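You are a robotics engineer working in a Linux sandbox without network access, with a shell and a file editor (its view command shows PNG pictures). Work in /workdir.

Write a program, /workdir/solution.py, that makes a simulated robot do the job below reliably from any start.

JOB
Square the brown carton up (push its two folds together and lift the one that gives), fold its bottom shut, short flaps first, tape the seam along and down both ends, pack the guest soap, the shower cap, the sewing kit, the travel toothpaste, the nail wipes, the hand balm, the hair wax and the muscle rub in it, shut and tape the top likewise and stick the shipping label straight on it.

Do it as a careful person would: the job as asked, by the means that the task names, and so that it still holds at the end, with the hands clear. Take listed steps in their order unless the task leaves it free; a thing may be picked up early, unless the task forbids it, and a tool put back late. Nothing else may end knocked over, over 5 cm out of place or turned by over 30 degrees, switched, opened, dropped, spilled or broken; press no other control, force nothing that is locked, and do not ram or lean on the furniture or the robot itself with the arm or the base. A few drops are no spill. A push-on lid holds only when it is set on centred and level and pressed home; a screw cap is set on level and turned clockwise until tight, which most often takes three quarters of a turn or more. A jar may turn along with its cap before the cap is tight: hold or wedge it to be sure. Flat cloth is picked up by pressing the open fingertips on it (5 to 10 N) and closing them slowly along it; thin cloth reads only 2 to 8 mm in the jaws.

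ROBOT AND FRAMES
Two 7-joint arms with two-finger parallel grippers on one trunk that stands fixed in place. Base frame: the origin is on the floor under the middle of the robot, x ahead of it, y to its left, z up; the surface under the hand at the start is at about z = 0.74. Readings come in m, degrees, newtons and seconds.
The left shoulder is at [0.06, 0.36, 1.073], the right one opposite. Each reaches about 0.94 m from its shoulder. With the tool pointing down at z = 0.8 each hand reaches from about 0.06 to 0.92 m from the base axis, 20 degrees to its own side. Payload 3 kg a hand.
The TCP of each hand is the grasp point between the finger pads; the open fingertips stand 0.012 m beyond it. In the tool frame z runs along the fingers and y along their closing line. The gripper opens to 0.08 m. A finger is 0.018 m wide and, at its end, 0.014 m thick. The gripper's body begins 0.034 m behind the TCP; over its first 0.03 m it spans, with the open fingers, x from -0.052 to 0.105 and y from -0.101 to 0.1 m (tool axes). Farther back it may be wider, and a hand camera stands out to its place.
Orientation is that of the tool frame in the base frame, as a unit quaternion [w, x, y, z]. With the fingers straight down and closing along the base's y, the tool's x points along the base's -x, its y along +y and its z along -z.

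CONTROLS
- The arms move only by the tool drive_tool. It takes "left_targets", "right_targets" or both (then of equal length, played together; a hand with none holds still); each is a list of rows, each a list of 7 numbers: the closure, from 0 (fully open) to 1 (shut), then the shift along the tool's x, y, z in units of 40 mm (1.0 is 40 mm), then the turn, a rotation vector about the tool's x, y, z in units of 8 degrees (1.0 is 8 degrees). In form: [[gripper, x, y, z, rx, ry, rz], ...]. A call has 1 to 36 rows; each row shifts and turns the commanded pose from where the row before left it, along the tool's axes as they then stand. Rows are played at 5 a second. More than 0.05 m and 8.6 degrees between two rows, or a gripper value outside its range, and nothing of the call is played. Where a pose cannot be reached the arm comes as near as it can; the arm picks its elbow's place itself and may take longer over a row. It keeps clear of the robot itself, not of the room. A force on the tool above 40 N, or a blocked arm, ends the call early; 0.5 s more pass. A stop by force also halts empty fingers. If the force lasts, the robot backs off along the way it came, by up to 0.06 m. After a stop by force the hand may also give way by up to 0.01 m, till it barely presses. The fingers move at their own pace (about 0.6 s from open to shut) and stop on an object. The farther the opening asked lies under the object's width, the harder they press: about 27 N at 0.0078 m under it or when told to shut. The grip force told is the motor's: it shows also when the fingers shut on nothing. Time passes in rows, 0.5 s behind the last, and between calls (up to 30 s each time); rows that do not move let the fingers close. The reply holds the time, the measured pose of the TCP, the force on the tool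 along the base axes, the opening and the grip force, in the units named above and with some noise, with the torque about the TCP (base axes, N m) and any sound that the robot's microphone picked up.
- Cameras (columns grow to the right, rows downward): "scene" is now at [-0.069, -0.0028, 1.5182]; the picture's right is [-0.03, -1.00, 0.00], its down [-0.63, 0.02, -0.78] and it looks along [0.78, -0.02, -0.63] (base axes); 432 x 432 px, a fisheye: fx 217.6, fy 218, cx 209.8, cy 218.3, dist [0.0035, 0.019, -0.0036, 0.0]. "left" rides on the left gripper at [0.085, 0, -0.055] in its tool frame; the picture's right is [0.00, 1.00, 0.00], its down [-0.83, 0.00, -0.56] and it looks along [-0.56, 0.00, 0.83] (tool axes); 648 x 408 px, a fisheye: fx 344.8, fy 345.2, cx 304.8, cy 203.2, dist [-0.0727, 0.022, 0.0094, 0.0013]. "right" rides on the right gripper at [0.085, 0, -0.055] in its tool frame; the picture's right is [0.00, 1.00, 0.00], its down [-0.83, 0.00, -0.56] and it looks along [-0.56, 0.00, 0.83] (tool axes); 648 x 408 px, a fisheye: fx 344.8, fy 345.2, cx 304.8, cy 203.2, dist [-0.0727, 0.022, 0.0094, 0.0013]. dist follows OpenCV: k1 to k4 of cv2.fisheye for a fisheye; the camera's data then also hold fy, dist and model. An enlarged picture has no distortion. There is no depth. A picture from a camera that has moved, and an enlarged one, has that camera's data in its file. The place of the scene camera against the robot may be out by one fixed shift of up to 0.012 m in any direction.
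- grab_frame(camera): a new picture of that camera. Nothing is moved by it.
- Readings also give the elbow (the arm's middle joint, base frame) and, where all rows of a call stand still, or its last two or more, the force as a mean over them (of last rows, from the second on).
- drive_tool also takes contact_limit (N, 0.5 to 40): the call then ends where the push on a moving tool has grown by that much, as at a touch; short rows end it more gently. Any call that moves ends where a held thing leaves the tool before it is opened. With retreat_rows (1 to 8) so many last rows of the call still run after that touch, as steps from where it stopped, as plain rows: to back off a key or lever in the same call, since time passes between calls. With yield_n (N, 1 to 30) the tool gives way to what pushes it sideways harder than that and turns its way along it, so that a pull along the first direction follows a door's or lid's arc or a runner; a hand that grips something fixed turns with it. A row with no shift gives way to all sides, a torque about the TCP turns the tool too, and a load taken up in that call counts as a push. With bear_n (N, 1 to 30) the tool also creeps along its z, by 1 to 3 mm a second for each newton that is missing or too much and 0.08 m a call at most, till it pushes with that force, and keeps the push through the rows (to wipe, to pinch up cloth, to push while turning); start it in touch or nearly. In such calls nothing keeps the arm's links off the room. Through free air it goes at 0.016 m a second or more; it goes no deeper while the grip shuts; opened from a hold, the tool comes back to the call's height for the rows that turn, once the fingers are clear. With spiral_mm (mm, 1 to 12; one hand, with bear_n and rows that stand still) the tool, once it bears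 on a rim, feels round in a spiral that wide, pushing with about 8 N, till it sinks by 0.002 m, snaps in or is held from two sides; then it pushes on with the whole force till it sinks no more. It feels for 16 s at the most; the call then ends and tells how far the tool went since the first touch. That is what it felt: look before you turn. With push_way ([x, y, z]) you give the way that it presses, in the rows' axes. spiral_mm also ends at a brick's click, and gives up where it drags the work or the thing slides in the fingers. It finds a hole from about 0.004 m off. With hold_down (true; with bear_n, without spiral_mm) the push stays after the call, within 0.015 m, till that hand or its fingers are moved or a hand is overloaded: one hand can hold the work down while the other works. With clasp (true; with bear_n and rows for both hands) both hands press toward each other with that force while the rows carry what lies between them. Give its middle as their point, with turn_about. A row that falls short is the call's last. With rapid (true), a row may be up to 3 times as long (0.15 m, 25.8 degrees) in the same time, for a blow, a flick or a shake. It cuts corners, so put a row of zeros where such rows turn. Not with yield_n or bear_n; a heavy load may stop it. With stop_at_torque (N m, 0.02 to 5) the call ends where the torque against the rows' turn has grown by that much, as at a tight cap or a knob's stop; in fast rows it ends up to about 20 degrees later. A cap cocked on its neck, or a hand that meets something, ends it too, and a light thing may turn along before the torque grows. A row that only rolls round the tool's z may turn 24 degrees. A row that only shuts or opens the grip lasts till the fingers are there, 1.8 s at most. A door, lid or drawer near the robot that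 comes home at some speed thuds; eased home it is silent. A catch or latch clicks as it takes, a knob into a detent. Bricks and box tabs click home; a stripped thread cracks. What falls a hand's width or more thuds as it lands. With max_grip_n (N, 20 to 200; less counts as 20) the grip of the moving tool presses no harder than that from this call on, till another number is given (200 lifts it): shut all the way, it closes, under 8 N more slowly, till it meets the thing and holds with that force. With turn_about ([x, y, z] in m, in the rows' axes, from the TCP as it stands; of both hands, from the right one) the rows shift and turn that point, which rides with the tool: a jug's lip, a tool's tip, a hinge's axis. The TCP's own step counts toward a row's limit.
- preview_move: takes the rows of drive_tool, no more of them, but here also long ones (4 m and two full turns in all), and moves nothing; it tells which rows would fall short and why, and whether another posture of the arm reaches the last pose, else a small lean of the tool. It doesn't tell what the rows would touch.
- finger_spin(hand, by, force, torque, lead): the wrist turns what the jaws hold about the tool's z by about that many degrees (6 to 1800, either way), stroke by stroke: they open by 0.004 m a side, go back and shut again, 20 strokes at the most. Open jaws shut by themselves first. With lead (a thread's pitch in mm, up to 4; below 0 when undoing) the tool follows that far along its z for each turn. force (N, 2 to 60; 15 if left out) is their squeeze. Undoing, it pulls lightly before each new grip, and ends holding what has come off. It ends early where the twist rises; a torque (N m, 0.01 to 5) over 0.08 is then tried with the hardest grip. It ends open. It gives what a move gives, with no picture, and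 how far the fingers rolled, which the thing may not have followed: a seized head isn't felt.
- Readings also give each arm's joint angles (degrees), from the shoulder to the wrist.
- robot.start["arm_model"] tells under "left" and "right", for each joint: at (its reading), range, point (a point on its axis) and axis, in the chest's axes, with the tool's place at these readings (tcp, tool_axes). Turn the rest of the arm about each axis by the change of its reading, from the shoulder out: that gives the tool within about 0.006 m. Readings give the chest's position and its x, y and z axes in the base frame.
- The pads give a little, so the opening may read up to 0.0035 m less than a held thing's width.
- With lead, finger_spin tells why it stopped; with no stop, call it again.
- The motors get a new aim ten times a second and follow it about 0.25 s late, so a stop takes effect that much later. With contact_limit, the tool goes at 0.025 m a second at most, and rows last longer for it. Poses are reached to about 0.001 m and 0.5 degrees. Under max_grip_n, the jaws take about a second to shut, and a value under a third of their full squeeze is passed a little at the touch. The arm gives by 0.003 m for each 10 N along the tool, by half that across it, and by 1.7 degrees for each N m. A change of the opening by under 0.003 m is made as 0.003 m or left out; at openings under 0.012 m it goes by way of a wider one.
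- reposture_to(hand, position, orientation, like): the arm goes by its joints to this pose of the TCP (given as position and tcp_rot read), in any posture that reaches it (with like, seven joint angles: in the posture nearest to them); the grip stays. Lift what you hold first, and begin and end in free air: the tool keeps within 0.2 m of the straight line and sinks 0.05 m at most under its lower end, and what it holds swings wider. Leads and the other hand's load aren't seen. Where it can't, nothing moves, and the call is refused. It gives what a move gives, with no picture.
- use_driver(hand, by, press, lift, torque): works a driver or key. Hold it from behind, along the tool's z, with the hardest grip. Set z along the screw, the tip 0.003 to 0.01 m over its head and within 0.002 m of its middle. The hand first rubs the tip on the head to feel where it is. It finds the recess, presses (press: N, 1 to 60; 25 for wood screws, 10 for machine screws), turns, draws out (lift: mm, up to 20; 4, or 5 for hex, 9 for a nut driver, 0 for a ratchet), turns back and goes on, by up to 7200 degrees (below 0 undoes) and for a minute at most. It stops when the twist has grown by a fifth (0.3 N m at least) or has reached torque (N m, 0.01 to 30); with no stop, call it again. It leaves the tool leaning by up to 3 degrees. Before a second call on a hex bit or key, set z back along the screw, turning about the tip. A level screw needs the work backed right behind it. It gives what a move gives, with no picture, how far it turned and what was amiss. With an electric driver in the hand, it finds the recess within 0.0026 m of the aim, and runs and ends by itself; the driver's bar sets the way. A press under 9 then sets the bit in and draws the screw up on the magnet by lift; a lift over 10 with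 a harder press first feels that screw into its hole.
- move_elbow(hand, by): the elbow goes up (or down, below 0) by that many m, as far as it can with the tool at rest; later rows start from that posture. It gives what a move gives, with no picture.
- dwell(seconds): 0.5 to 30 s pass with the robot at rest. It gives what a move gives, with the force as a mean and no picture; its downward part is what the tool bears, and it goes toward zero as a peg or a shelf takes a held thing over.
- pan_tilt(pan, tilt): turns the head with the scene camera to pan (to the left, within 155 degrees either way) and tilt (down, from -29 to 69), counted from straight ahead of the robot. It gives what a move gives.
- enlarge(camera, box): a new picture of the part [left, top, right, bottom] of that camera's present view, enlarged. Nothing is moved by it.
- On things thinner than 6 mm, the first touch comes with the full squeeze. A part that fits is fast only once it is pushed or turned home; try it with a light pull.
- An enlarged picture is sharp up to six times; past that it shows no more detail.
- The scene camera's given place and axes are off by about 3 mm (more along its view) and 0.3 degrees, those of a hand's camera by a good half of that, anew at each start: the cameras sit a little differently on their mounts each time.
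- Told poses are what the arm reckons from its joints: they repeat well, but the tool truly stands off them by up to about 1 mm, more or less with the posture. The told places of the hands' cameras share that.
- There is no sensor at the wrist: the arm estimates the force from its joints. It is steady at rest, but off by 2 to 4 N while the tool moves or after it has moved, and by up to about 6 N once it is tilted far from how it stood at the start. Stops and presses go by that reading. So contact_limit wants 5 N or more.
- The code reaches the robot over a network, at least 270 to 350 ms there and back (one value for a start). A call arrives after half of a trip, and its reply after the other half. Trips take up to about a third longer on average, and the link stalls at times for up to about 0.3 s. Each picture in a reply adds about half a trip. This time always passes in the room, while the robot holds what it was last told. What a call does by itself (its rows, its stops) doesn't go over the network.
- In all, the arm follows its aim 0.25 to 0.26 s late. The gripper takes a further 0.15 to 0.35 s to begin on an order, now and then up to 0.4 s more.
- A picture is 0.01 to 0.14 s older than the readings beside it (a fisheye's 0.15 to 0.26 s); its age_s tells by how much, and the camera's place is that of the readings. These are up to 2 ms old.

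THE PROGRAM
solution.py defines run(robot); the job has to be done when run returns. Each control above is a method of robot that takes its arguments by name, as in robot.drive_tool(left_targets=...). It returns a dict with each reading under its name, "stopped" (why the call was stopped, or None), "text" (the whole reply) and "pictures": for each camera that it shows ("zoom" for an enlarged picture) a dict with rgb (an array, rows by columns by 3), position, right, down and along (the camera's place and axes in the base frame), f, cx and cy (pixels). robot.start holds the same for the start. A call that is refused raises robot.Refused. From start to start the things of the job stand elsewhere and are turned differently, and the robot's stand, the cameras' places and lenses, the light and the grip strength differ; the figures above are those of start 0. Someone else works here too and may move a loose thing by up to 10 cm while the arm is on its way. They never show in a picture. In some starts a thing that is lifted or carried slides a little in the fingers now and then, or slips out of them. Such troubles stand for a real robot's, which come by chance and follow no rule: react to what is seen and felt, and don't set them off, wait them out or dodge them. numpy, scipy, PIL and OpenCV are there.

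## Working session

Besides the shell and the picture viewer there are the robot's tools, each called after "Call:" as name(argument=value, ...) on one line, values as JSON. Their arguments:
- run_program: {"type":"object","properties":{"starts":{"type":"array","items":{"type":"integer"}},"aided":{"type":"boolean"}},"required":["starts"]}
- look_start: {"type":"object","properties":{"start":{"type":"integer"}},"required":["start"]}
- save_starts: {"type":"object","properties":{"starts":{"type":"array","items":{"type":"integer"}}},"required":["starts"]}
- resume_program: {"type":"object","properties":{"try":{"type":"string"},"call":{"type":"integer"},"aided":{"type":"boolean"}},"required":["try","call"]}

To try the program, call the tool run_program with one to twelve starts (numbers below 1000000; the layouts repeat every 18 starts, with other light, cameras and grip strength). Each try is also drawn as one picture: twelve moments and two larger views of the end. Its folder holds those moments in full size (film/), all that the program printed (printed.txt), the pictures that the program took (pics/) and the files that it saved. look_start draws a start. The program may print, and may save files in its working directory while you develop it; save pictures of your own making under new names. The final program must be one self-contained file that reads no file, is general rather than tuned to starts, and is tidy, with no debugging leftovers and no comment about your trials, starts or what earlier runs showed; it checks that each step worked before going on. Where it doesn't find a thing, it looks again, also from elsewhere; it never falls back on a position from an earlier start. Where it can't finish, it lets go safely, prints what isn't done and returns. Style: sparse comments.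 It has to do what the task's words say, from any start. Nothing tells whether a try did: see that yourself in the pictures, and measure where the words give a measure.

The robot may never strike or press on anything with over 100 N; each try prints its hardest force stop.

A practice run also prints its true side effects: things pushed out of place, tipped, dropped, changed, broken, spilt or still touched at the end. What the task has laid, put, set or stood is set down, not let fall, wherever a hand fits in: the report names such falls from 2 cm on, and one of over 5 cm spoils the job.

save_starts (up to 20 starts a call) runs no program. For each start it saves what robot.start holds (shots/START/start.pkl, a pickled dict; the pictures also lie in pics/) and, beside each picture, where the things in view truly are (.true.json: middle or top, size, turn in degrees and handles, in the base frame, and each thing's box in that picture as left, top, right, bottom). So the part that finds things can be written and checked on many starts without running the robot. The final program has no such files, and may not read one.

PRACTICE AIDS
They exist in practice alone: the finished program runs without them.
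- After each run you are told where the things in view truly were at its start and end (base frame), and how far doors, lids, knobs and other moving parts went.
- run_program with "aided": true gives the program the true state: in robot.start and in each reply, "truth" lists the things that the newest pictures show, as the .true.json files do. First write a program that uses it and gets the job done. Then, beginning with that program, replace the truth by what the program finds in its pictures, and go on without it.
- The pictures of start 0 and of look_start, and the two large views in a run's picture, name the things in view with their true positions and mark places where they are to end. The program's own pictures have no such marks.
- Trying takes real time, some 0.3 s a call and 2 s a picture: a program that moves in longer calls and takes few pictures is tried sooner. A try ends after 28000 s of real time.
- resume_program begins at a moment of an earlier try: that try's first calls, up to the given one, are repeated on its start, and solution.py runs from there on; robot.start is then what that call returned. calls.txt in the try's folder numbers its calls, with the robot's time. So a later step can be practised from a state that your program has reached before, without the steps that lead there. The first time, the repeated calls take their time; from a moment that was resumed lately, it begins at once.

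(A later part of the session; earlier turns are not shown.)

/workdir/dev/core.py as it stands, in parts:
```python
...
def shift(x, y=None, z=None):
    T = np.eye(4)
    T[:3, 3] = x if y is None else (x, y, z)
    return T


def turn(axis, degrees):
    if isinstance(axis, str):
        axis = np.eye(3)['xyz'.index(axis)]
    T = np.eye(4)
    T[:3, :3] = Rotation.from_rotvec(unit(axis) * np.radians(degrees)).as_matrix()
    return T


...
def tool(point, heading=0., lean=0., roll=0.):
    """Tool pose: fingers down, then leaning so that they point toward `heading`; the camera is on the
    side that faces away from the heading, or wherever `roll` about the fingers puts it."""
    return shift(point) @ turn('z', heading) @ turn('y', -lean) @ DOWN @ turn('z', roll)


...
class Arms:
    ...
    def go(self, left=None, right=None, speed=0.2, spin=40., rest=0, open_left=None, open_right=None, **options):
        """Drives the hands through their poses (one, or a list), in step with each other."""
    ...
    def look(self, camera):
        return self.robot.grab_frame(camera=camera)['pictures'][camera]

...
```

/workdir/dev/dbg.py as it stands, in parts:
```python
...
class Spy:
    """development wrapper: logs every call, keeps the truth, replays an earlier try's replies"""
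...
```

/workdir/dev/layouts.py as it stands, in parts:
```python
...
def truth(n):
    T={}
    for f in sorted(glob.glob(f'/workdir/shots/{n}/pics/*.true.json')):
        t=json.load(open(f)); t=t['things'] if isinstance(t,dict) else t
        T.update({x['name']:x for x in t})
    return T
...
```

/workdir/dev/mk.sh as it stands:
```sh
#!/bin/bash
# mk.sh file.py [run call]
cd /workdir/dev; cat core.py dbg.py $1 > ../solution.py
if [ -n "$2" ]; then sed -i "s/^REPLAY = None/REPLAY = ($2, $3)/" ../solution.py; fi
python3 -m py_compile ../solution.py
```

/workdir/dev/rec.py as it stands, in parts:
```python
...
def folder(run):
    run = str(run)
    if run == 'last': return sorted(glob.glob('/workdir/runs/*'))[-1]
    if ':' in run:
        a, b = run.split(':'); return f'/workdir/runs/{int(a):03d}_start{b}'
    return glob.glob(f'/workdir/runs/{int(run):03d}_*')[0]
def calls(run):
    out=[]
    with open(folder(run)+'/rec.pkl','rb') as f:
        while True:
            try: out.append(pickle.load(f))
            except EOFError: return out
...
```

View /tmp/a.png

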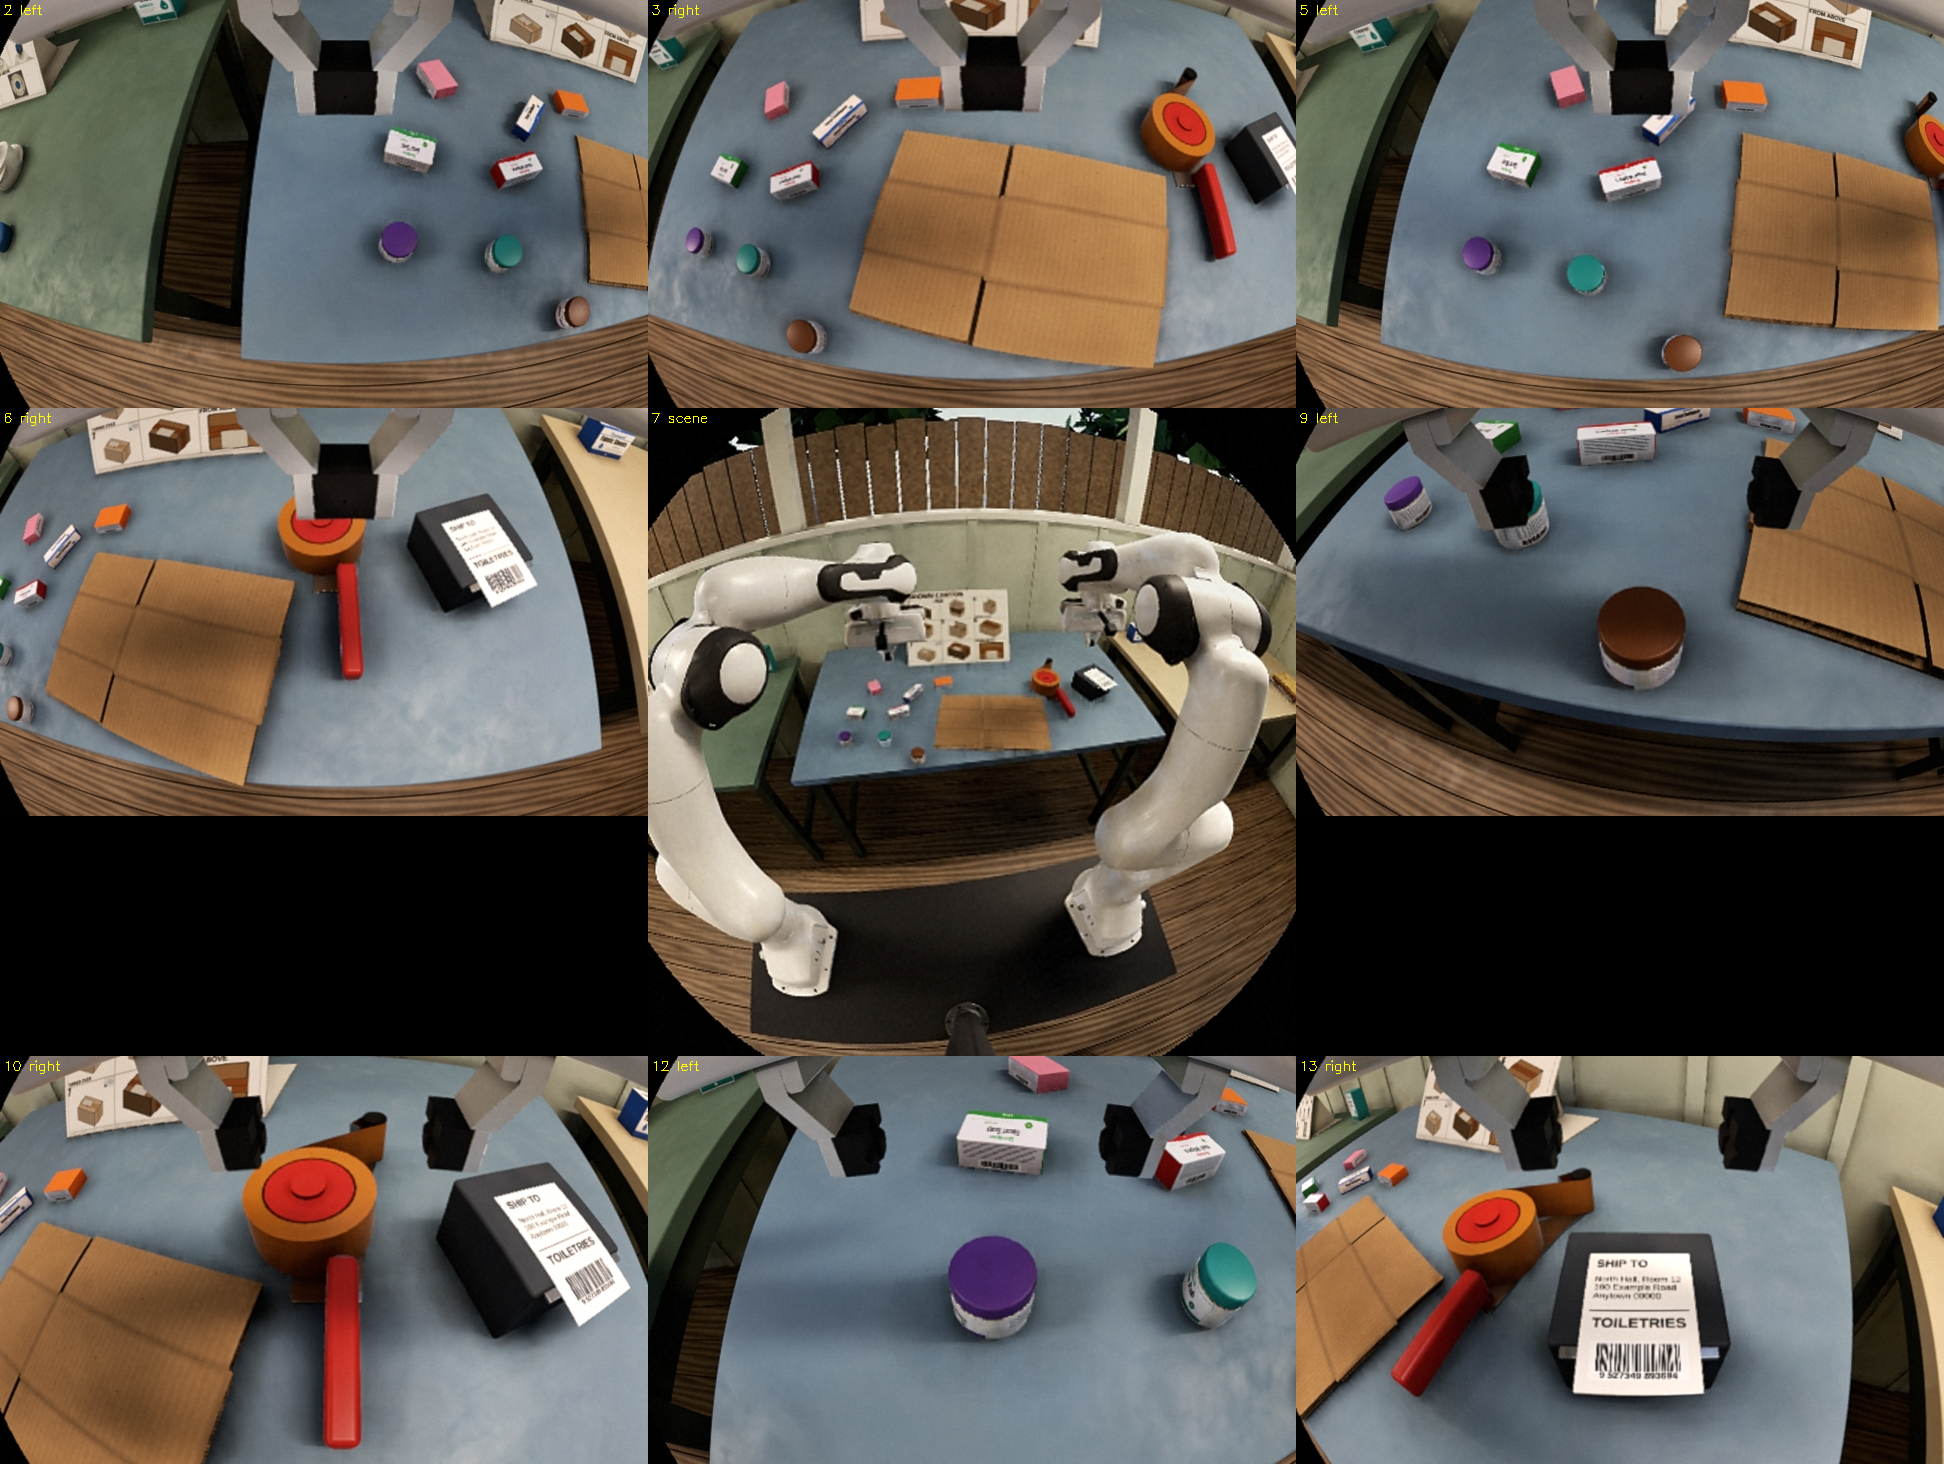

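```bash
cd /workdir/runs; for d in 047_*; do echo $d; stat -c '%y %n' $d/p/000_scene.png $d/p/002_left.png $d/p/013_right.png $d/log.txt $d/film.png; python3 - <<E
import json
print(open('$d/calls.txt').read()[-300:])
E
done; cat 047_start19/printed.txt | head; nproc; free -m
```

```text
047_start18
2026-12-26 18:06:28.032991741 +0000 047_start18/p/000_scene.png
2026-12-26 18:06:33.740991982 +0000 047_start18/p/002_left.png
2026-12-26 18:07:11.548993577 +0000 047_start18/p/013_right.png
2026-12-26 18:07:11.548993577 +0000 047_start18/log.txt
1970-01-01 00:00:00.000000000 +0000 047_start18/film.png
1 2.0 s drive_tool
2 2.4 s grab_frame
3 2.9 s grab_frame
4 5.6 s drive_tool
5 6.0 s grab_frame
6 6.5 s grab_frame
7 7.0 s grab_frame
8 10.2 s drive_tool
9 10.6 s grab_frame
10 11.2 s grab_frame
11 16.3 s drive_tool
12 16.6 s grab_frame
13 17.1 s grab_frame

047_start19
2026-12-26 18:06:29.080991785 +0000 047_start19/p/000_scene.png
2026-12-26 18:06:34.944992033 +0000 047_start19/p/002_left.png
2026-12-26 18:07:07.896993423 +0000 047_start19/p/013_right.png
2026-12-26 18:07:07.896993423 +0000 047_start19/log.txt
1970-01-01 00:00:00.000000000 +0000 047_start19/film.png
1 2.0 s drive_tool
2 2.4 s grab_frame
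3 3.0 s grab_frame
4 5.8 s drive_tool
5 6.1 s grab_frame
6 6.7 s grab_frame
7 7.2 s grab_frame
8 9.5 s drive_tool
9 9.9 s grab_frame
10 10.5 s grab_frame
11 13.1 s drive_tool
12 13.4 s grab_frame
13 14.0 s grab_frame

047_start20
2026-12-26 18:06:29.068991785 +0000 047_start20/p/000_scene.png
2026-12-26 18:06:34.328992007 +0000 047_start20/p/002_left.png
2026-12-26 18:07:11.116993558 +0000 047_start20/p/013_right.png
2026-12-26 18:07:11.116993558 +0000 047_start20/log.txt
1970-01-01 00:00:00.000000000 +0000 047_start20/film.png
1 1.7 s drive_tool
2 2.0 s grab_frame
3 2.6 s grab_frame
4 5.3 s drive_tool
5 5.6 s grab_frame
6 6.1 s grab_frame
7 6.7 s grab_frame
8 9.8 s drive_tool
9 10.1 s grab_frame
10 10.6 s grab_frame
11 14.9 s drive_tool
12 15.2 s grab_frame
13 15.8 s grab_frame

047_start21
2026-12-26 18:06:28.032991741 +0000 047_start21/p/000_scene.png
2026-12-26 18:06:34.012991993 +0000 047_start21/p/002_left.png
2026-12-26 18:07:10.576993536 +0000 047_start21/p/013_right.png
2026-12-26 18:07:10.576993536 +0000 047_start21/log.txt
1970-01-01 00:00:00.000000000 +0000 047_start21/film.png
1 1.9 s drive_tool
2 2.2 s grab_frame
3 2.7 s grab_frame
4 5.5 s drive_tool
5 5.8 s grab_frame
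6 6.3 s grab_frame
7 6.8 s grab_frame
8 9.6 s drive_tool
9 9.9 s grab_frame
10 10.4 s grab_frame
11 14.1 s drive_tool
12 14.4 s grab_frame
13 14.9 s grab_frame

2
               total        used        free      shared  buff/cache   available
Mem:            3987         243        3825          13          81        3743
Swap:              0           0           0
```

```bash
cd /workdir/dev
cat > s2.py <<'E'
def run(robot):
    r = Spy(robot); a = Arms(r)
    V = lambda x, y: tool([x, y, 1.06], 0, -12)
    a.go(V(.62, .33), V(.64, -.18), open_left=0, open_right=0, speed=.24, rest=1); a.look('left'); a.look('right')
    a.go(V(.64, .08), V(.64, -.48), speed=.24, rest=1); a.look('left'); a.look('right')
    g = r.truth['red tape gun']; G = shift(g['centre'][0], g['centre'][1], .74) @ turn('z', g['yaw'])
    l = r.truth['shipping label']; L = shift(l['centre']) @ turn('z', l['yaw'] + 90)
    goods = sorted([t for k, t in r.truth.items() if 'size' in t and max(t['size']) < .09 and 'carton' not in k], key=lambda t: t['centre'][1])
    def hover(t):
        d = np.array(t['centre'][:2]) - [.06, .36]
        if np.hypot(*d) > .77: return tool(t['centre'], np.degrees(np.arctan2(d[1], d[0])), 35) @ shift(0, 0, -.10)
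        return tool([t['centre'][0], t['centre'][1], .85], (t['yaw'] + 90) % 180 - 90)
    goods = [t for t in goods if t['centre'][1] > -.03][::-1]
    a.go(hover(goods[0]), G @ tool([-.08, -.0175, .19]), open_left=.07, open_right=.05, speed=.24, rest=1); a.look('left'); a.look('right')
    a.go(hover(goods[1]), L @ tool([-.04, 0, .15], 0, 10), speed=.24, rest=1); a.look('left'); a.look('right')
    for t in goods[2:]:
        a.go([shift(0, 0, .03) @ a.aim['left'], shift(0, 0, .03) @ hover(t), hover(t)], speed=.24, rest=1); a.look('left')
E
./mk.sh s2.py
```

```text
(no output)
```

Call:
run_program(starts=[22,23,24,25,26,27,28,29,30,31,32,33], aided=true)

```text
start 22: the program ran to its end; ended at 35 s after 24 calls; force stops 0; side effects: none; picture: runs/048_start22/film.png
truly, at the start (base frame, m): brown carton middle [0.678, -0.005, 0.742], turned -96.0 degrees; guest soap middle [0.598, 0.349, 0.753], turned 179.0 degrees; brown carton inside top [0.634, -0.001, 0.818], turned -96.0 degrees; shower cap middle [0.771, 0.268, 0.752], turned 121.0 degrees; sewing kit middle [0.685, 0.265, 0.751], turned -14.0 degrees; travel toothpaste middle [0.907, 0.254, 0.753], turned -163.0 degrees; nail wipes middle [0.796, 0.408, 0.755], turned -31.0 degrees; hand balm middle [0.681, 0.367, 0.758], turned -87.0 degrees; hair wax middle [0.638, 0.168, 0.758], turned 169.0 degrees; muscle rub middle [0.581, 0.252, 0.758], turned 140.0 degrees; shipping label middle [0.903, -0.519, 0.815], turned -80.0 degrees; brown carton back bottom flap middle [0.574, -0.145, 0.751], turned to 0.0 degrees (shut 90.0, open 0.0); brown carton back wall middle [0.662, -0.154, 0.751], turned to 178.0 degrees (shut 90.0, open 0.0); brown carton back top flap middle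 [0.75, -0.164, 0.751], turned to 0.0 degrees (shut 90.0, open 0.0); brown carton front bottom flap middle [0.59, 0.004, 0.742], turned to 0.0 degrees (shut 90.0, open 0.0); red tape gun middle [0.741, -0.344, 0.769], turned 4.0 degrees
truly, at the end (base frame, m): brown carton middle [0.678, -0.005, 0.742], turned -96.0 degrees; guest soap middle [0.598, 0.349, 0.753], turned 179.0 degrees; brown carton inside top [0.634, -0.001, 0.818], turned -96.0 degrees; shower cap middle [0.771, 0.268, 0.752], turned 121.0 degrees; sewing kit middle [0.685, 0.265, 0.751], turned -14.0 degrees; travel toothpaste middle [0.907, 0.254, 0.753], turned -163.0 degrees; nail wipes middle [0.796, 0.408, 0.755], turned -31.0 degrees; hand balm middle [0.681, 0.367, 0.758], turned -87.0 degrees; hair wax middle [0.638, 0.168, 0.758], turned 169.0 degrees; muscle rub middle [0.581, 0.252, 0.758], turned 140.0 degrees; shipping label middle [0.903, -0.519, 0.815], turned -80.0 degrees; brown carton left bottom flap middle [0.598, 0.039, 0.748], turned to 0.0 degrees (shut 90.0, open 0.0); brown carton left wall middle [0.682, 0.03, 0.748], turned to 2.0 degrees (shut 90.0, open 0.0); label feeder middle [0.928, -0.515, 0.777], turned -80.0 degrees; brown carton front bottom flap middle [0.59, 0.004, 0.742], turned to 0.0 degrees (shut 90.0, open 0.0); brown carton left top flap middle [0.766, 0.02, 0.748], turned to 0.0 degrees (shut 90.0, open 0.0)
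truly, parts that move: brown carton back bottom flap turns from 90 (shut) to 0 (open) degrees: 0 at the start, 0 to 0 on the way, 0 at the end; brown carton back wall turns from 90 (shut) to 0 (open) degrees: 178 at the start, 178 to 178 on the way, 178 at the end; brown carton back top flap turns from 90 (shut) to 0 (open) degrees: 0 at the start, 0 to 0 on the way, 0 at the end; brown carton front bottom flap turns from 90 (shut) to 0 (open) degrees: 0 at the start, 0 to 0 on the way, 0 at the end; brown carton left bottom flap turns from 90 (shut) to 0 (open) degrees: 0 at the start, 0 to 0 on the way, 0 at the end; brown carton left wall turns from 90 (shut) to 0 (open) degrees: 2 at the start, 2 to 2 on the way, 2 at the end; brown carton left top flap turns from 90 (shut) to 0 (open) degrees: 0 at the start, 0 to 0 on the way, 0 at the end; brown carton front top flap turns from 90 (shut) to 0 (open) degrees: 0 at the start, 0 to 0 on the way, 0 at the end

start 23: the program ran to its end; ended at 37 s after 24 calls; force stops 0; side effects: none; picture: runs/048_start23/film.png
truly, at the start (base frame, m): brown carton middle [0.666, -0.025, 0.742], turned -94.0 degrees; guest soap middle [0.62, 0.146, 0.753], turned -153.0 degrees; brown carton inside top [0.621, -0.023, 0.818], turned -94.0 degrees; shower cap middle [0.879, 0.028, 0.752], turned 168.0 degrees; sewing kit middle [0.717, 0.188, 0.751], turned 98.0 degrees; travel toothpaste middle [0.721, 0.119, 0.753], turned -10.0 degrees; nail wipes middle [0.57, 0.363, 0.755], turned 115.0 degrees; hand balm middle [0.898, 0.29, 0.758], turned 18.0 degrees; hair wax middle [0.753, 0.379, 0.758], turned 2.0 degrees; muscle rub middle [0.835, 0.356, 0.758], turned -54.0 degrees; shipping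 label middle [0.795, -0.505, 0.815], turned -90.0 degrees; brown carton back bottom flap middle [0.568, -0.169, 0.751], turned to 0.0 degrees (shut 90.0, open 0.0); brown carton back wall middle [0.656, -0.175, 0.751], turned to 178.0 degrees (shut 90.0, open 0.0); brown carton front bottom flap middle [0.577, -0.02, 0.742], turned to 0.0 degrees (shut 90.0, open 0.0); brown carton left bottom flap middle [0.583, 0.015, 0.748], turned to 0.0 degrees (shut 90.0, open 0.0); brown carton back top flap middle [0.745, -0.181, 0.751], turned to 0.0 degrees (shut 90.0, open 0.0)
truly, at the end (base frame, m): guest soap middle [0.62, 0.146, 0.753], turned -153.0 degrees; brown carton inside top [0.621, -0.023, 0.818], turned -94.0 degrees; shower cap middle [0.879, 0.028, 0.752], turned 168.0 degrees; sewing kit middle [0.717, 0.188, 0.751], turned 98.0 degrees; travel toothpaste middle [0.721, 0.119, 0.753], turned -10.0 degrees; nail wipes middle [0.57, 0.363, 0.755], turned 115.0 degrees; hand balm middle [0.898, 0.29, 0.758], turned 18.0 degrees; shipping label middle [0.795, -0.505, 0.815], turned -90.0 degrees; brown carton left top flap middle [0.753, 0.004, 0.748], turned to 0.0 degrees (shut 90.0, open 0.0); brown carton front top flap middle [0.754, -0.031, 0.742], turned to 0.0 degrees (shut 90.0, open 0.0); brown carton left wall middle [0.668, 0.01, 0.748], turned to 2.0 degrees (shut 90.0, open 0.0); label feeder middle [0.821, -0.505, 0.777], turned -90.0 degrees; red tape gun middle [0.719, -0.371, 0.769], turned 2.0 degrees; brown carton back top flap middle [0.745, -0.181, 0.751], turned to 0.0 degrees (shut 90.0, open 0.0); brown carton left bottom flap middle [0.583, 0.015, 0.748], turned to 0.0 degrees (shut 90.0, open 0.0); brown carton front bottom flap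 middle [0.577, -0.02, 0.742], turned to 0.0 degrees (shut 90.0, open 0.0)
truly, parts that move: brown carton back bottom flap turns from 90 (shut) to 0 (open) degrees: 0 at the start, 0 to 0 on the way, 0 at the end; brown carton back wall turns from 90 (shut) to 0 (open) degrees: 178 at the start, 178 to 178 on the way, 178 at the end; brown carton front bottom flap turns from 90 (shut) to 0 (open) degrees: 0 at the start, 0 to 0 on the way, 0 at the end; brown carton left bottom flap turns from 90 (shut) to 0 (open) degrees: 0 at the start, 0 to 0 on the way, 0 at the end; brown carton back top flap turns from 90 (shut) to 0 (open) degrees: 0 at the start, 0 to 0 on the way, 0 at the end; brown carton left wall turns from 90 (shut) to 0 (open) degrees: 2 at the start, 2 to 2 on the way, 2 at the end; brown carton left top flap turns from 90 (shut) to 0 (open) degrees: 0 at the start, 0 to 0 on the way, 0 at the end; brown carton right wall turns from 90 (shut) to 0 (open) degrees: 2 at the start, 2 to 2 on the way, 2 at the end

start 24: the program ran to its end; ended at 33 s after 24 calls; force stops 0; side effects: none; picture: runs/048_start24/film.png
truly, at the start (base frame, m): brown carton middle [0.705, -0.015, 0.742], turned -90.0 degrees; guest soap middle [0.579, 0.194, 0.753], turned 109.0 degrees; brown carton inside top [0.66, -0.015, 0.818], turned -90.0 degrees; shower cap middle [0.849, 0.311, 0.752], turned 38.0 degrees; sewing kit middle [0.658, 0.178, 0.751], turned -14.0 degrees; travel toothpaste middle [0.903, 0.216, 0.753], turned -35.0 degrees; nail wipes middle [0.61, 0.378, 0.755], turned -101.0 degrees; hand balm middle [0.677, 0.325, 0.758], turned -24.0 degrees; hair wax middle [0.812, 0.131, 0.758], turned 23.0 degrees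; muscle rub middle [0.905, 0.102, 0.758], turned -172.0 degrees; shipping label middle [0.795, -0.505, 0.815], turned -90.0 degrees; brown carton back bottom flap middle [0.616, -0.165, 0.751], turned to 0.0 degrees (shut 90.0, open 0.0); brown carton back wall middle [0.705, -0.165, 0.751], turned to 178.0 degrees (shut 90.0, open 0.0); brown carton back top flap middle [0.794, -0.165, 0.751], turned to 0.0 degrees (shut 90.0, open 0.0); red tape gun middle [0.719, -0.371, 0.769], turned 2.0 degrees; brown carton front bottom flap middle [0.616, -0.015, 0.742], turned to 0.0 degrees (shut 90.0, open 0.0)
truly, at the end (base frame, m): brown carton middle [0.705, -0.015, 0.742], turned -90.0 degrees; guest soap middle [0.579, 0.194, 0.753], turned 109.0 degrees; brown carton inside top [0.66, -0.015, 0.818], turned -90.0 degrees; shower cap middle [0.849, 0.311, 0.752], turned 38.0 degrees; sewing kit middle [0.658, 0.178, 0.751], turned -14.0 degrees; travel toothpaste middle [0.903, 0.216, 0.753], turned -35.0 degrees; nail wipes middle [0.61, 0.378, 0.755], turned -101.0 degrees; hand balm middle [0.677, 0.325, 0.758], turned -24.0 degrees; hair wax middle [0.812, 0.131, 0.758], turned 23.0 degrees; muscle rub middle [0.905, 0.102, 0.758], turned -172.0 degrees; shipping label middle [0.795, -0.505, 0.815], turned -90.0 degrees; brown carton left top flap middle [0.79, 0.02, 0.748], turned to 0.0 degrees (shut 90.0, open 0.0); brown carton front top flap middle [0.794, -0.015, 0.742], turned to 0.0 degrees (shut 90.0, open 0.0); brown carton left wall middle [0.705, 0.02, 0.748], turned to 2.0 degrees (shut 90.0, open 0.0); label feeder middle [0.821, -0.505, 0.777], turned -90.0 degrees; red tape gun middle [0.719, -0.371, 0.769], turned 2.0 degrees
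truly, parts that move: brown carton back bottom flap turns from 90 (shut) to 0 (open) degrees: 0 at the start, 0 to 0 on the way, 0 at the end; brown carton back wall turns from 90 (shut) to 0 (open) degrees: 178 at the start, 178 to 178 on the way, 178 at the end; brown carton back top flap turns from 90 (shut) to 0 (open) degrees: 0 at the start, 0 to 0 on the way, 0 at the end; brown carton front bottom flap turns from 90 (shut) to 0 (open) degrees: 0 at the start, 0 to 0 on the way, 0 at the end; brown carton left bottom flap turns from 90 (shut) to 0 (open) degrees: 0 at the start, 0 to 0 on the way, 0 at the end; brown carton left wall turns from 90 (shut) to 0 (open) degrees: 2 at the start, 2 to 2 on the way, 2 at the end; brown carton left top flap turns from 90 (shut) to 0 (open) degrees: 0 at the start, 0 to 0 on the way, 0 at the end; brown carton right bottom flap turns from 90 (shut) to 0 (open) degrees: -0 at the start, -0 to -0 on the way, -0 at the end

start 25: the program ran to its end; ended at 34 s after 24 calls; force stops 0; side effects: none; picture: runs/048_start25/film.png
truly, at the start (base frame, m): brown carton middle [0.705, -0.015, 0.742], turned -90.0 degrees; guest soap middle [0.62, 0.294, 0.753], turned 109.0 degrees; brown carton inside top [0.66, -0.015, 0.818], turned -90.0 degrees; shower cap middle [0.891, 0.089, 0.752], turned -66.0 degrees; sewing kit middle [0.884, 0.362, 0.751], turned 147.0 degrees; travel toothpaste middle [0.689, 0.187, 0.753], turned -134.0 degrees; nail wipes middle [0.874, -0.019, 0.755], turned 129.0 degrees; hand balm middle [0.778, 0.28, 0.758], turned 148.0 degrees; hair wax middle [0.75, 0.361, 0.758], turned 42.0 degrees; muscle rub middle [0.652, 0.387, 0.758], turned 1.0 degrees; shipping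 label middle [0.795, -0.505, 0.815], turned -90.0 degrees; brown carton back bottom flap middle [0.616, -0.165, 0.751], turned to 0.0 degrees (shut 90.0, open 0.0); brown carton back wall middle [0.705, -0.165, 0.751], turned to 178.0 degrees (shut 90.0, open 0.0); brown carton front bottom flap middle [0.616, -0.015, 0.742], turned to 0.0 degrees (shut 90.0, open 0.0); brown carton left bottom flap middle [0.62, 0.02, 0.748], turned to 0.0 degrees (shut 90.0, open 0.0); red tape gun middle [0.719, -0.371, 0.769], turned 2.0 degrees
truly, at the end (base frame, m): guest soap middle [0.62, 0.294, 0.753], turned 109.0 degrees; brown carton inside top [0.66, -0.015, 0.818], turned -90.0 degrees; shower cap middle [0.891, 0.089, 0.752], turned -66.0 degrees; travel toothpaste middle [0.689, 0.187, 0.753], turned -134.0 degrees; nail wipes middle [0.874, -0.019, 0.755], turned 129.0 degrees; shipping label middle [0.795, -0.505, 0.815], turned -90.0 degrees; brown carton left top flap middle [0.79, 0.02, 0.748], turned to 0.0 degrees (shut 90.0, open 0.0); brown carton front top flap middle [0.794, -0.015, 0.742], turned to 0.0 degrees (shut 90.0, open 0.0); brown carton left wall middle [0.705, 0.02, 0.748], turned to 2.0 degrees (shut 90.0, open 0.0); brown carton back top flap middle [0.794, -0.165, 0.751], turned to 0.0 degrees (shut 90.0, open 0.0); label feeder middle [0.821, -0.505, 0.777], turned -90.0 degrees; brown carton left bottom flap middle [0.62, 0.02, 0.748], turned to 0.0 degrees (shut 90.0, open 0.0); brown carton back wall middle [0.705, -0.165, 0.751], turned to 178.0 degrees (shut 90.0, open 0.0); brown carton right top flap middle [0.79, -0.2, 0.744], turned to -0.0 degrees (shut 90.0, open 0.0); brown carton front bottom flap middle [0.616, -0.015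, 0.742], turned to 0.0 degrees (shut 90.0, open 0.0); red tape gun middle [0.719, -0.371, 0.769], turned 2.0 degrees
truly, parts that move: brown carton back bottom flap turns from 90 (shut) to 0 (open) degrees: 0 at the start, 0 to 0 on the way, 0 at the end; brown carton back wall turns from 90 (shut) to 0 (open) degrees: 178 at the start, 178 to 178 on the way, 178 at the end; brown carton front bottom flap turns from 90 (shut) to 0 (open) degrees: 0 at the start, 0 to 0 on the way, 0 at the end; brown carton left bottom flap turns from 90 (shut) to 0 (open) degrees: 0 at the start, 0 to 0 on the way, 0 at the end; brown carton back top flap turns from 90 (shut) to 0 (open) degrees: 0 at the start, 0 to 0 on the way, 0 at the end; brown carton left wall turns from 90 (shut) to 0 (open) degrees: 2 at the start, 2 to 2 on the way, 2 at the end; brown carton left top flap turns from 90 (shut) to 0 (open) degrees: 0 at the start, 0 to 0 on the way, 0 at the end; brown carton right bottom flap turns from 90 (shut) to 0 (open) degrees: -0 at the start, -0 to -0 on the way, -0 at the end

start 26: the program ran to its end; ended at 35 s after 22 calls; force stops 0; side effects: none; picture: runs/048_start26/film.png
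truly, at the start (base frame, m): brown carton middle [0.705, 0.035, 0.742], turned -90.0 degrees; guest soap middle [0.718, 0.224, 0.753], turned 69.0 degrees; brown carton inside top [0.66, 0.035, 0.818], turned -90.0 degrees; shower cap middle [0.894, 0.11, 0.752], turned 107.0 degrees; sewing kit middle [0.876, 0.272, 0.751], turned -83.0 degrees; travel toothpaste middle [0.878, -0.061, 0.753], turned -78.0 degrees; nail wipes middle [0.809, 0.408, 0.755], turned -143.0 degrees; hand balm middle [0.583, 0.211, 0.758], turned 81.0 degrees; hair wax middle [0.7, 0.392, 0.758], turned -112.0 degrees; muscle rub middle [0.767, 0.293, 0.758], turned 92.0 degrees; shipping label middle [0.795, -0.455, 0.815], turned -90.0 degrees; brown carton back bottom flap middle [0.616, -0.115, 0.751], turned to 0.0 degrees (shut 90.0, open 0.0); brown carton back wall middle [0.705, -0.115, 0.751], turned to 178.0 degrees (shut 90.0, open 0.0); brown carton front bottom flap middle [0.616, 0.035, 0.742], turned to 0.0 degrees (shut 90.0, open 0.0); brown carton left bottom flap middle [0.62, 0.07, 0.748], turned to 0.0 degrees (shut 90.0, open 0.0); brown carton back top flap middle [0.794, -0.115, 0.751], turned to 0.0 degrees (shut 90.0, open 0.0)
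truly, at the end (base frame, m): brown carton middle [0.705, 0.035, 0.742], turned -90.0 degrees; guest soap middle [0.718, 0.224, 0.753], turned 69.0 degrees; brown carton inside top [0.66, 0.035, 0.818], turned -90.0 degrees; shower cap middle [0.894, 0.11, 0.752], turned 107.0 degrees; sewing kit middle [0.876, 0.272, 0.751], turned -83.0 degrees; travel toothpaste middle [0.878, -0.061, 0.753], turned -78.0 degrees; hand balm middle [0.583, 0.211, 0.758], turned 81.0 degrees; hair wax middle [0.7, 0.392, 0.758], turned -112.0 degrees; muscle rub middle [0.767, 0.293, 0.758], turned 92.0 degrees; shipping label middle [0.795, -0.455, 0.815], turned -90.0 degrees; brown carton left top flap middle [0.79, 0.07, 0.748], turned to 0.0 degrees (shut 90.0, open 0.0); brown carton front top flap middle [0.794, 0.035, 0.742], turned to 0.0 degrees (shut 90.0, open 0.0); brown carton left wall middle [0.705, 0.07, 0.748], turned to 2.0 degrees (shut 90.0, open 0.0); label feeder middle [0.821, -0.455, 0.777], turned -90.0 degrees; red tape gun middle [0.719, -0.321, 0.769], turned 2.0 degrees; brown carton left bottom flap middle [0.62, 0.07, 0.748], turned to 0.0 degrees (shut 90.0, open 0.0)
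truly, parts that move: brown carton back bottom flap turns from 90 (shut) to 0 (open) degrees: 0 at the start, 0 to 0 on the way, 0 at the end; brown carton back wall turns from 90 (shut) to 0 (open) degrees: 178 at the start, 178 to 178 on the way, 178 at the end; brown carton front bottom flap turns from 90 (shut) to 0 (open) degrees: 0 at the start, 0 to 0 on the way, 0 at the end; brown carton left bottom flap turns from 90 (shut) to 0 (open) degrees: 0 at the start, 0 to 0 on the way, 0 at the end; brown carton back top flap turns from 90 (shut) to 0 (open) degrees: 0 at the start, 0 to 0 on the way, 0 at the end; brown carton left wall turns from 90 (shut) to 0 (open) degrees: 2 at the start, 2 to 2 on the way, 2 at the end; brown carton left top flap turns from 90 (shut) to 0 (open) degrees: 0 at the start, 0 to 0 on the way, 0 at the end; brown carton right bottom flap turns from 90 (shut) to 0 (open) degrees: -0 at the start, -0 to -0 on the way, -0 at the end

start 27: the program ran to its end; ended at 34 s after 22 calls; force stops 0; side effects: none; picture: runs/048_start27/film.png
truly, at the start (base frame, m): brown carton middle [0.662, -0.097, 0.742], turned -88.0 degrees; guest soap middle [0.664, 0.181, 0.753], turned 67.0 degrees; brown carton inside top [0.618, -0.098, 0.818], turned -88.0 degrees; shower cap middle [0.902, 0.108, 0.752], turned -117.0 degrees; sewing kit middle [0.803, 0.185, 0.751], turned 104.0 degrees; travel toothpaste middle [0.9, -0.106, 0.753], turned -114.0 degrees; nail wipes middle [0.911, 0.291, 0.755], turned -86.0 degrees; hand balm middle [0.7, 0.359, 0.758], turned 55.0 degrees; hair wax middle [0.818, 0.363, 0.758], turned -167.0 degrees; muscle rub middle [0.821, 0.075, 0.758], turned 64.0 degrees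; shipping label middle [0.9, -0.568, 0.815], turned -89.0 degrees; brown carton back bottom flap middle [0.578, -0.249, 0.751], turned to 0.0 degrees (shut 90.0, open 0.0); brown carton front bottom flap middle [0.573, -0.099, 0.742], turned to 0.0 degrees (shut 90.0, open 0.0); brown carton left bottom flap middle [0.576, -0.064, 0.748], turned to 0.0 degrees (shut 90.0, open 0.0); brown carton back wall middle [0.667, -0.246, 0.751], turned to 178.0 degrees (shut 90.0, open 0.0); brown carton left wall middle [0.661, -0.062, 0.748], turned to 2.0 degrees (shut 90.0, open 0.0)
truly, at the end (base frame, m): brown carton middle [0.662, -0.097, 0.742], turned -88.0 degrees; guest soap middle [0.664, 0.181, 0.753], turned 67.0 degrees; brown carton inside top [0.618, -0.098, 0.818], turned -88.0 degrees; shower cap middle [0.902, 0.108, 0.752], turned -117.0 degrees; sewing kit middle [0.803, 0.185, 0.751], turned 104.0 degrees; travel toothpaste middle [0.9, -0.106, 0.753], turned -114.0 degrees; nail wipes middle [0.911, 0.291, 0.755], turned -86.0 degrees; hand balm middle [0.7, 0.359, 0.758], turned 55.0 degrees; hair wax middle [0.818, 0.363, 0.758], turned -167.0 degrees; muscle rub middle [0.821, 0.075, 0.758], turned 64.0 degrees; shipping label middle [0.9, -0.568, 0.815], turned -89.0 degrees; brown carton left top flap middle [0.746, -0.059, 0.748], turned to 0.0 degrees (shut 90.0, open 0.0); label feeder middle [0.926, -0.567, 0.777], turned -89.0 degrees; brown carton left wall middle [0.661, -0.062, 0.748], turned to 2.0 degrees (shut 90.0, open 0.0); brown carton front top flap middle [0.751, -0.094, 0.742], turned to 0.0 degrees (shut 90.0, open 0.0); red tape gun middle [0.799, -0.398, 0.769], turned -7.0 degrees
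truly, parts that move: brown carton back bottom flap turns from 90 (shut) to 0 (open) degrees: 0 at the start, 0 to 0 on the way, 0 at the end; brown carton front bottom flap turns from 90 (shut) to 0 (open) degrees: 0 at the start, 0 to 0 on the way, 0 at the end; brown carton left bottom flap turns from 90 (shut) to 0 (open) degrees: 0 at the start, 0 to 0 on the way, 0 at the end; brown carton back wall turns from 90 (shut) to 0 (open) degrees: 178 at the start, 178 to 178 on the way, 178 at the end; brown carton left wall turns from 90 (shut) to 0 (open) degrees: 2 at the start, 2 to 2 on the way, 2 at the end; brown carton back top flap turns from 90 (shut) to 0 (open) degrees: 0 at the start, 0 to 0 on the way, 0 at the end; brown carton left top flap turns from 90 (shut) to 0 (open) degrees: 0 at the start, 0 to 0 on the way, 0 at the end; brown carton front top flap turns from 90 (shut) to 0 (open) degrees: 0 at the start, 0 to 0 on the way, 0 at the end

start 28: the program ran to its end; ended at 27 s after 22 calls; force stops 0; side effects: none; picture: runs/048_start28/film.png
truly, at the start (base frame, m): brown carton middle [0.705, -0.115, 0.742], turned -90.0 degrees; guest soap middle [0.772, 0.288, 0.753], turned 7.0 degrees; brown carton inside top [0.66, -0.115, 0.818], turned -90.0 degrees; shower cap middle [0.892, 0.075, 0.752], turned -93.0 degrees; sewing kit middle [0.586, 0.092, 0.751], turned -154.0 degrees; travel toothpaste middle [0.907, -0.103, 0.753], turned -160.0 degrees; nail wipes middle [0.87, 0.25, 0.755], turned 73.0 degrees; hand balm middle [0.779, 0.082, 0.758], turned 146.0 degrees; hair wax middle [0.657, 0.24, 0.758], turned 6.0 degrees; muscle rub middle [0.705, 0.156, 0.758], turned -5.0 degrees; shipping label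 middle [0.795, -0.605, 0.815], turned -90.0 degrees; brown carton back bottom flap middle [0.616, -0.265, 0.751], turned to 0.0 degrees (shut 90.0, open 0.0); brown carton back wall middle [0.705, -0.265, 0.751], turned to 178.0 degrees (shut 90.0, open 0.0); brown carton front bottom flap middle [0.616, -0.115, 0.742], turned to 0.0 degrees (shut 90.0, open 0.0); brown carton left bottom flap middle [0.62, -0.08, 0.748], turned to 0.0 degrees (shut 90.0, open 0.0); red tape gun middle [0.719, -0.471, 0.769], turned 2.0 degrees
truly, at the end (base frame, m): brown carton middle [0.705, -0.115, 0.742], turned -90.0 degrees; guest soap middle [0.772, 0.288, 0.753], turned 7.0 degrees; brown carton inside top [0.66, -0.115, 0.818], turned -90.0 degrees; shower cap middle [0.892, 0.075, 0.752], turned -93.0 degrees; sewing kit middle [0.586, 0.092, 0.751], turned -154.0 degrees; travel toothpaste middle [0.907, -0.103, 0.753], turned -160.0 degrees; nail wipes middle [0.87, 0.25, 0.755], turned 73.0 degrees; hand balm middle [0.779, 0.082, 0.758], turned 146.0 degrees; hair wax middle [0.657, 0.24, 0.758], turned 6.0 degrees; muscle rub middle [0.705, 0.156, 0.758], turned -5.0 degrees; shipping label middle [0.795, -0.605, 0.815], turned -90.0 degrees; label feeder middle [0.821, -0.605, 0.777], turned -90.0 degrees; brown carton left top flap middle [0.79, -0.08, 0.748], turned to 0.0 degrees (shut 90.0, open 0.0); brown carton front top flap middle [0.794, -0.115, 0.742], turned to 0.0 degrees (shut 90.0, open 0.0); brown carton left wall middle [0.705, -0.08, 0.748], turned to 2.0 degrees (shut 90.0, open 0.0); red tape gun middle [0.719, -0.471, 0.769], turned 2.0 degrees
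truly, parts that move: brown carton back bottom flap turns from 90 (shut) to 0 (open) degrees: 0 at the start, 0 to 0 on the way, 0 at the end; brown carton back wall turns from 90 (shut) to 0 (open) degrees: 178 at the start, 178 to 178 on the way, 178 at the end; brown carton front bottom flap turns from 90 (shut) to 0 (open) degrees: 0 at the start, 0 to 0 on the way, 0 at the end; brown carton left bottom flap turns from 90 (shut) to 0 (open) degrees: 0 at the start, 0 to 0 on the way, 0 at the end; brown carton left wall turns from 90 (shut) to 0 (open) degrees: 2 at the start, 2 to 2 on the way, 2 at the end; brown carton right bottom flap turns from 90 (shut) to 0 (open) degrees: -0 at the start, -0 to -0 on the way, -0 at the end; brown carton right wall turns from 90 (shut) to 0 (open) degrees: 2 at the start, 2 to 2 on the way, 2 at the end; brown carton left top flap turns from 90 (shut) to 0 (open) degrees: 0 at the start, 0 to 0 on the way, 0 at the end

start 29: the program crashed; ended at 7 s after 6 calls; force stops 0; side effects: none; picture: runs/048_start29/film.png
truly, at the start (base frame, m): guest soap middle [0.709, 0.208, 0.753], turned -132.0 degrees; brown carton inside top [0.701, 0.004, 0.818], turned -103.0 degrees; shower cap middle [0.838, 0.376, 0.752], turned 165.0 degrees; sewing kit middle [0.912, 0.142, 0.751], turned 93.0 degrees; travel toothpaste middle [0.835, 0.264, 0.753], turned -81.0 degrees; nail wipes middle [0.72, 0.31, 0.755], turned 109.0 degrees; hand balm middle [0.7, 0.397, 0.758], turned -166.0 degrees; hair wax middle [0.705, 0.47, 0.758], turned 1.0 degrees; muscle rub middle [0.911, 0.379, 0.758], turned -77.0 degrees; shipping label middle [0.84, -0.481, 0.815], turned -96.0 degrees; brown carton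 back bottom flap middle [0.625, -0.132, 0.751], turned to 0.0 degrees (shut 90.0, open 0.0); brown carton front bottom flap middle [0.658, 0.014, 0.742], turned to 0.0 degrees (shut 90.0, open 0.0); brown carton back wall middle [0.712, -0.152, 0.751], turned to 178.0 degrees (shut 90.0, open 0.0); brown carton left bottom flap middle [0.669, 0.047, 0.748], turned to 0.0 degrees (shut 90.0, open 0.0); brown carton left wall middle [0.752, 0.029, 0.748], turned to 2.0 degrees (shut 90.0, open 0.0); brown carton back top flap middle [0.799, -0.171, 0.751], turned to 0.0 degrees (shut 90.0, open 0.0)
truly, at the end (base frame, m): guest soap middle [0.709, 0.208, 0.753], turned -132.0 degrees; brown carton inside top [0.701, 0.004, 0.818], turned -103.0 degrees; shower cap middle [0.838, 0.376, 0.752], turned 165.0 degrees; sewing kit middle [0.912, 0.142, 0.751], turned 93.0 degrees; travel toothpaste middle [0.835, 0.264, 0.753], turned -81.0 degrees; nail wipes middle [0.72, 0.31, 0.755], turned 109.0 degrees; hand balm middle [0.7, 0.397, 0.758], turned -166.0 degrees; hair wax middle [0.705, 0.47, 0.758], turned 1.0 degrees; muscle rub middle [0.911, 0.379, 0.758], turned -77.0 degrees; shipping label middle [0.84, -0.481, 0.815], turned -96.0 degrees; brown carton left bottom flap middle [0.669, 0.047, 0.748], turned to 0.0 degrees (shut 90.0, open 0.0); brown carton front bottom flap middle [0.658, 0.014, 0.742], turned to 0.0 degrees (shut 90.0, open 0.0); brown carton left wall middle [0.752, 0.029, 0.748], turned to 2.0 degrees (shut 90.0, open 0.0); label feeder middle [0.866, -0.484, 0.777], turned -96.0 degrees; brown carton left top flap middle [0.835, 0.011, 0.748], turned to 0.0 degrees (shut 90.0, open 0.0); brown carton back bottom flap middle [0.625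, -0.132, 0.751], turned to 0.0 degrees (shut 90.0, open 0.0)
truly, parts that move: brown carton back bottom flap turns from 90 (shut) to 0 (open) degrees: 0 at the start, 0 to 0 on the way, 0 at the end; brown carton front bottom flap turns from 90 (shut) to 0 (open) degrees: 0 at the start, 0 to 0 on the way, 0 at the end; brown carton back wall turns from 90 (shut) to 0 (open) degrees: 178 at the start, 178 to 178 on the way, 178 at the end; brown carton left bottom flap turns from 90 (shut) to 0 (open) degrees: 0 at the start, 0 to 0 on the way, 0 at the end; brown carton left wall turns from 90 (shut) to 0 (open) degrees: 2 at the start, 2 to 2 on the way, 2 at the end; brown carton back top flap turns from 90 (shut) to 0 (open) degrees: 0 at the start, 0 to 0 on the way, 0 at the end; brown carton left top flap turns from 90 (shut) to 0 (open) degrees: 0 at the start, 0 to 0 on the way, 0 at the end
Traceback (most recent call last):
  File "solution.py", line 225, in run
    g = r.truth['red tape gun']; G = shift(g['centre'][0], g['centre'][1], .74) @ turn('z', g['yaw'])
        ~~~~~~~^^^^^^^^^^^^^^^^
KeyError: 'red tape gun'

start 30: the program ran to its end; ended at 34 s after 22 calls; force stops 0; side effects: none; picture: runs/048_start30/film.png
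truly, at the start (base frame, m): brown carton middle [0.64, -0.073, 0.742], turned -94.0 degrees; guest soap middle [0.648, 0.216, 0.753], turned -2.0 degrees; brown carton inside top [0.596, -0.07, 0.818], turned -94.0 degrees; shower cap middle [0.897, 0.128, 0.752], turned 154.0 degrees; sewing kit middle [0.893, -0.097, 0.751], turned 88.0 degrees; travel toothpaste middle [0.648, 0.115, 0.753], turned 86.0 degrees; nail wipes middle [0.753, 0.323, 0.755], turned 68.0 degrees; hand balm middle [0.582, 0.327, 0.758], turned 46.0 degrees; hair wax middle [0.722, 0.121, 0.758], turned 116.0 degrees; muscle rub middle [0.577, 0.146, 0.758], turned 149.0 degrees; shipping label middle [0.904, -0.571, 0.815], turned -95.0 degrees; brown carton back wall middle [0.63, -0.223, 0.751], turned to 178.0 degrees (shut 90.0, open 0.0); brown carton back top flap middle [0.719, -0.229, 0.751], turned to 0.0 degrees (shut 90.0, open 0.0); brown carton back bottom flap middle [0.542, -0.217, 0.751], turned to 0.0 degrees (shut 90.0, open 0.0); brown carton left wall middle [0.643, -0.038, 0.748], turned to 2.0 degrees (shut 90.0, open 0.0); brown carton front top flap middle [0.729, -0.079, 0.742], turned to 0.0 degrees (shut 90.0, open 0.0)
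truly, at the end (base frame, m): brown carton middle [0.64, -0.073, 0.742], turned -94.0 degrees; guest soap middle [0.648, 0.216, 0.753], turned -2.0 degrees; brown carton inside top [0.596, -0.07, 0.818], turned -94.0 degrees; shower cap middle [0.897, 0.128, 0.752], turned 154.0 degrees; sewing kit middle [0.893, -0.097, 0.751], turned 88.0 degrees; travel toothpaste middle [0.648, 0.115, 0.753], turned 86.0 degrees; nail wipes middle [0.753, 0.323, 0.755], turned 68.0 degrees; hand balm middle [0.582, 0.327, 0.758], turned 46.0 degrees; hair wax middle [0.722, 0.121, 0.758], turned 116.0 degrees; muscle rub middle [0.577, 0.146, 0.758], turned 149.0 degrees; shipping label middle [0.904, -0.571, 0.815], turned -95.0 degrees; brown carton left wall middle [0.643, -0.038, 0.748], turned to 2.0 degrees (shut 90.0, open 0.0); label feeder middle [0.93, -0.573, 0.777], turned -95.0 degrees; brown carton left bottom flap middle [0.558, -0.033, 0.748], turned to 0.0 degrees (shut 90.0, open 0.0); brown carton left top flap middle [0.727, -0.044, 0.748], turned to 0.0 degrees (shut 90.0, open 0.0); brown carton front bottom flap middle [0.552, -0.067, 0.742], turned to 0.0 degrees (shut 90.0, open 0.0)
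truly, parts that move: brown carton back wall turns from 90 (shut) to 0 (open) degrees: 178 at the start, 178 to 178 on the way, 178 at the end; brown carton back top flap turns from 90 (shut) to 0 (open) degrees: 0 at the start, 0 to 0 on the way, 0 at the end; brown carton back bottom flap turns from 90 (shut) to 0 (open) degrees: 0 at the start, 0 to 0 on the way, 0 at the end; brown carton left wall turns from 90 (shut) to 0 (open) degrees: 2 at the start, 2 to 2 on the way, 2 at the end; brown carton front top flap turns from 90 (shut) to 0 (open) degrees: 0 at the start, 0 to 0 on the way, 0 at the end; brown carton left bottom flap turns from 90 (shut) to 0 (open) degrees: 0 at the start, 0 to 0 on the way, 0 at the end; brown carton left top flap turns from 90 (shut) to 0 (open) degrees: 0 at the start, 0 to 0 on the way, 0 at the end; brown carton front bottom flap turns from 90 (shut) to 0 (open) degrees: 0 at the start, 0 to 0 on the way, 0 at the end

start 31: the program ran to its end; ended at 32 s after 22 calls; force stops 0; side effects: none; picture: runs/048_start31/film.png
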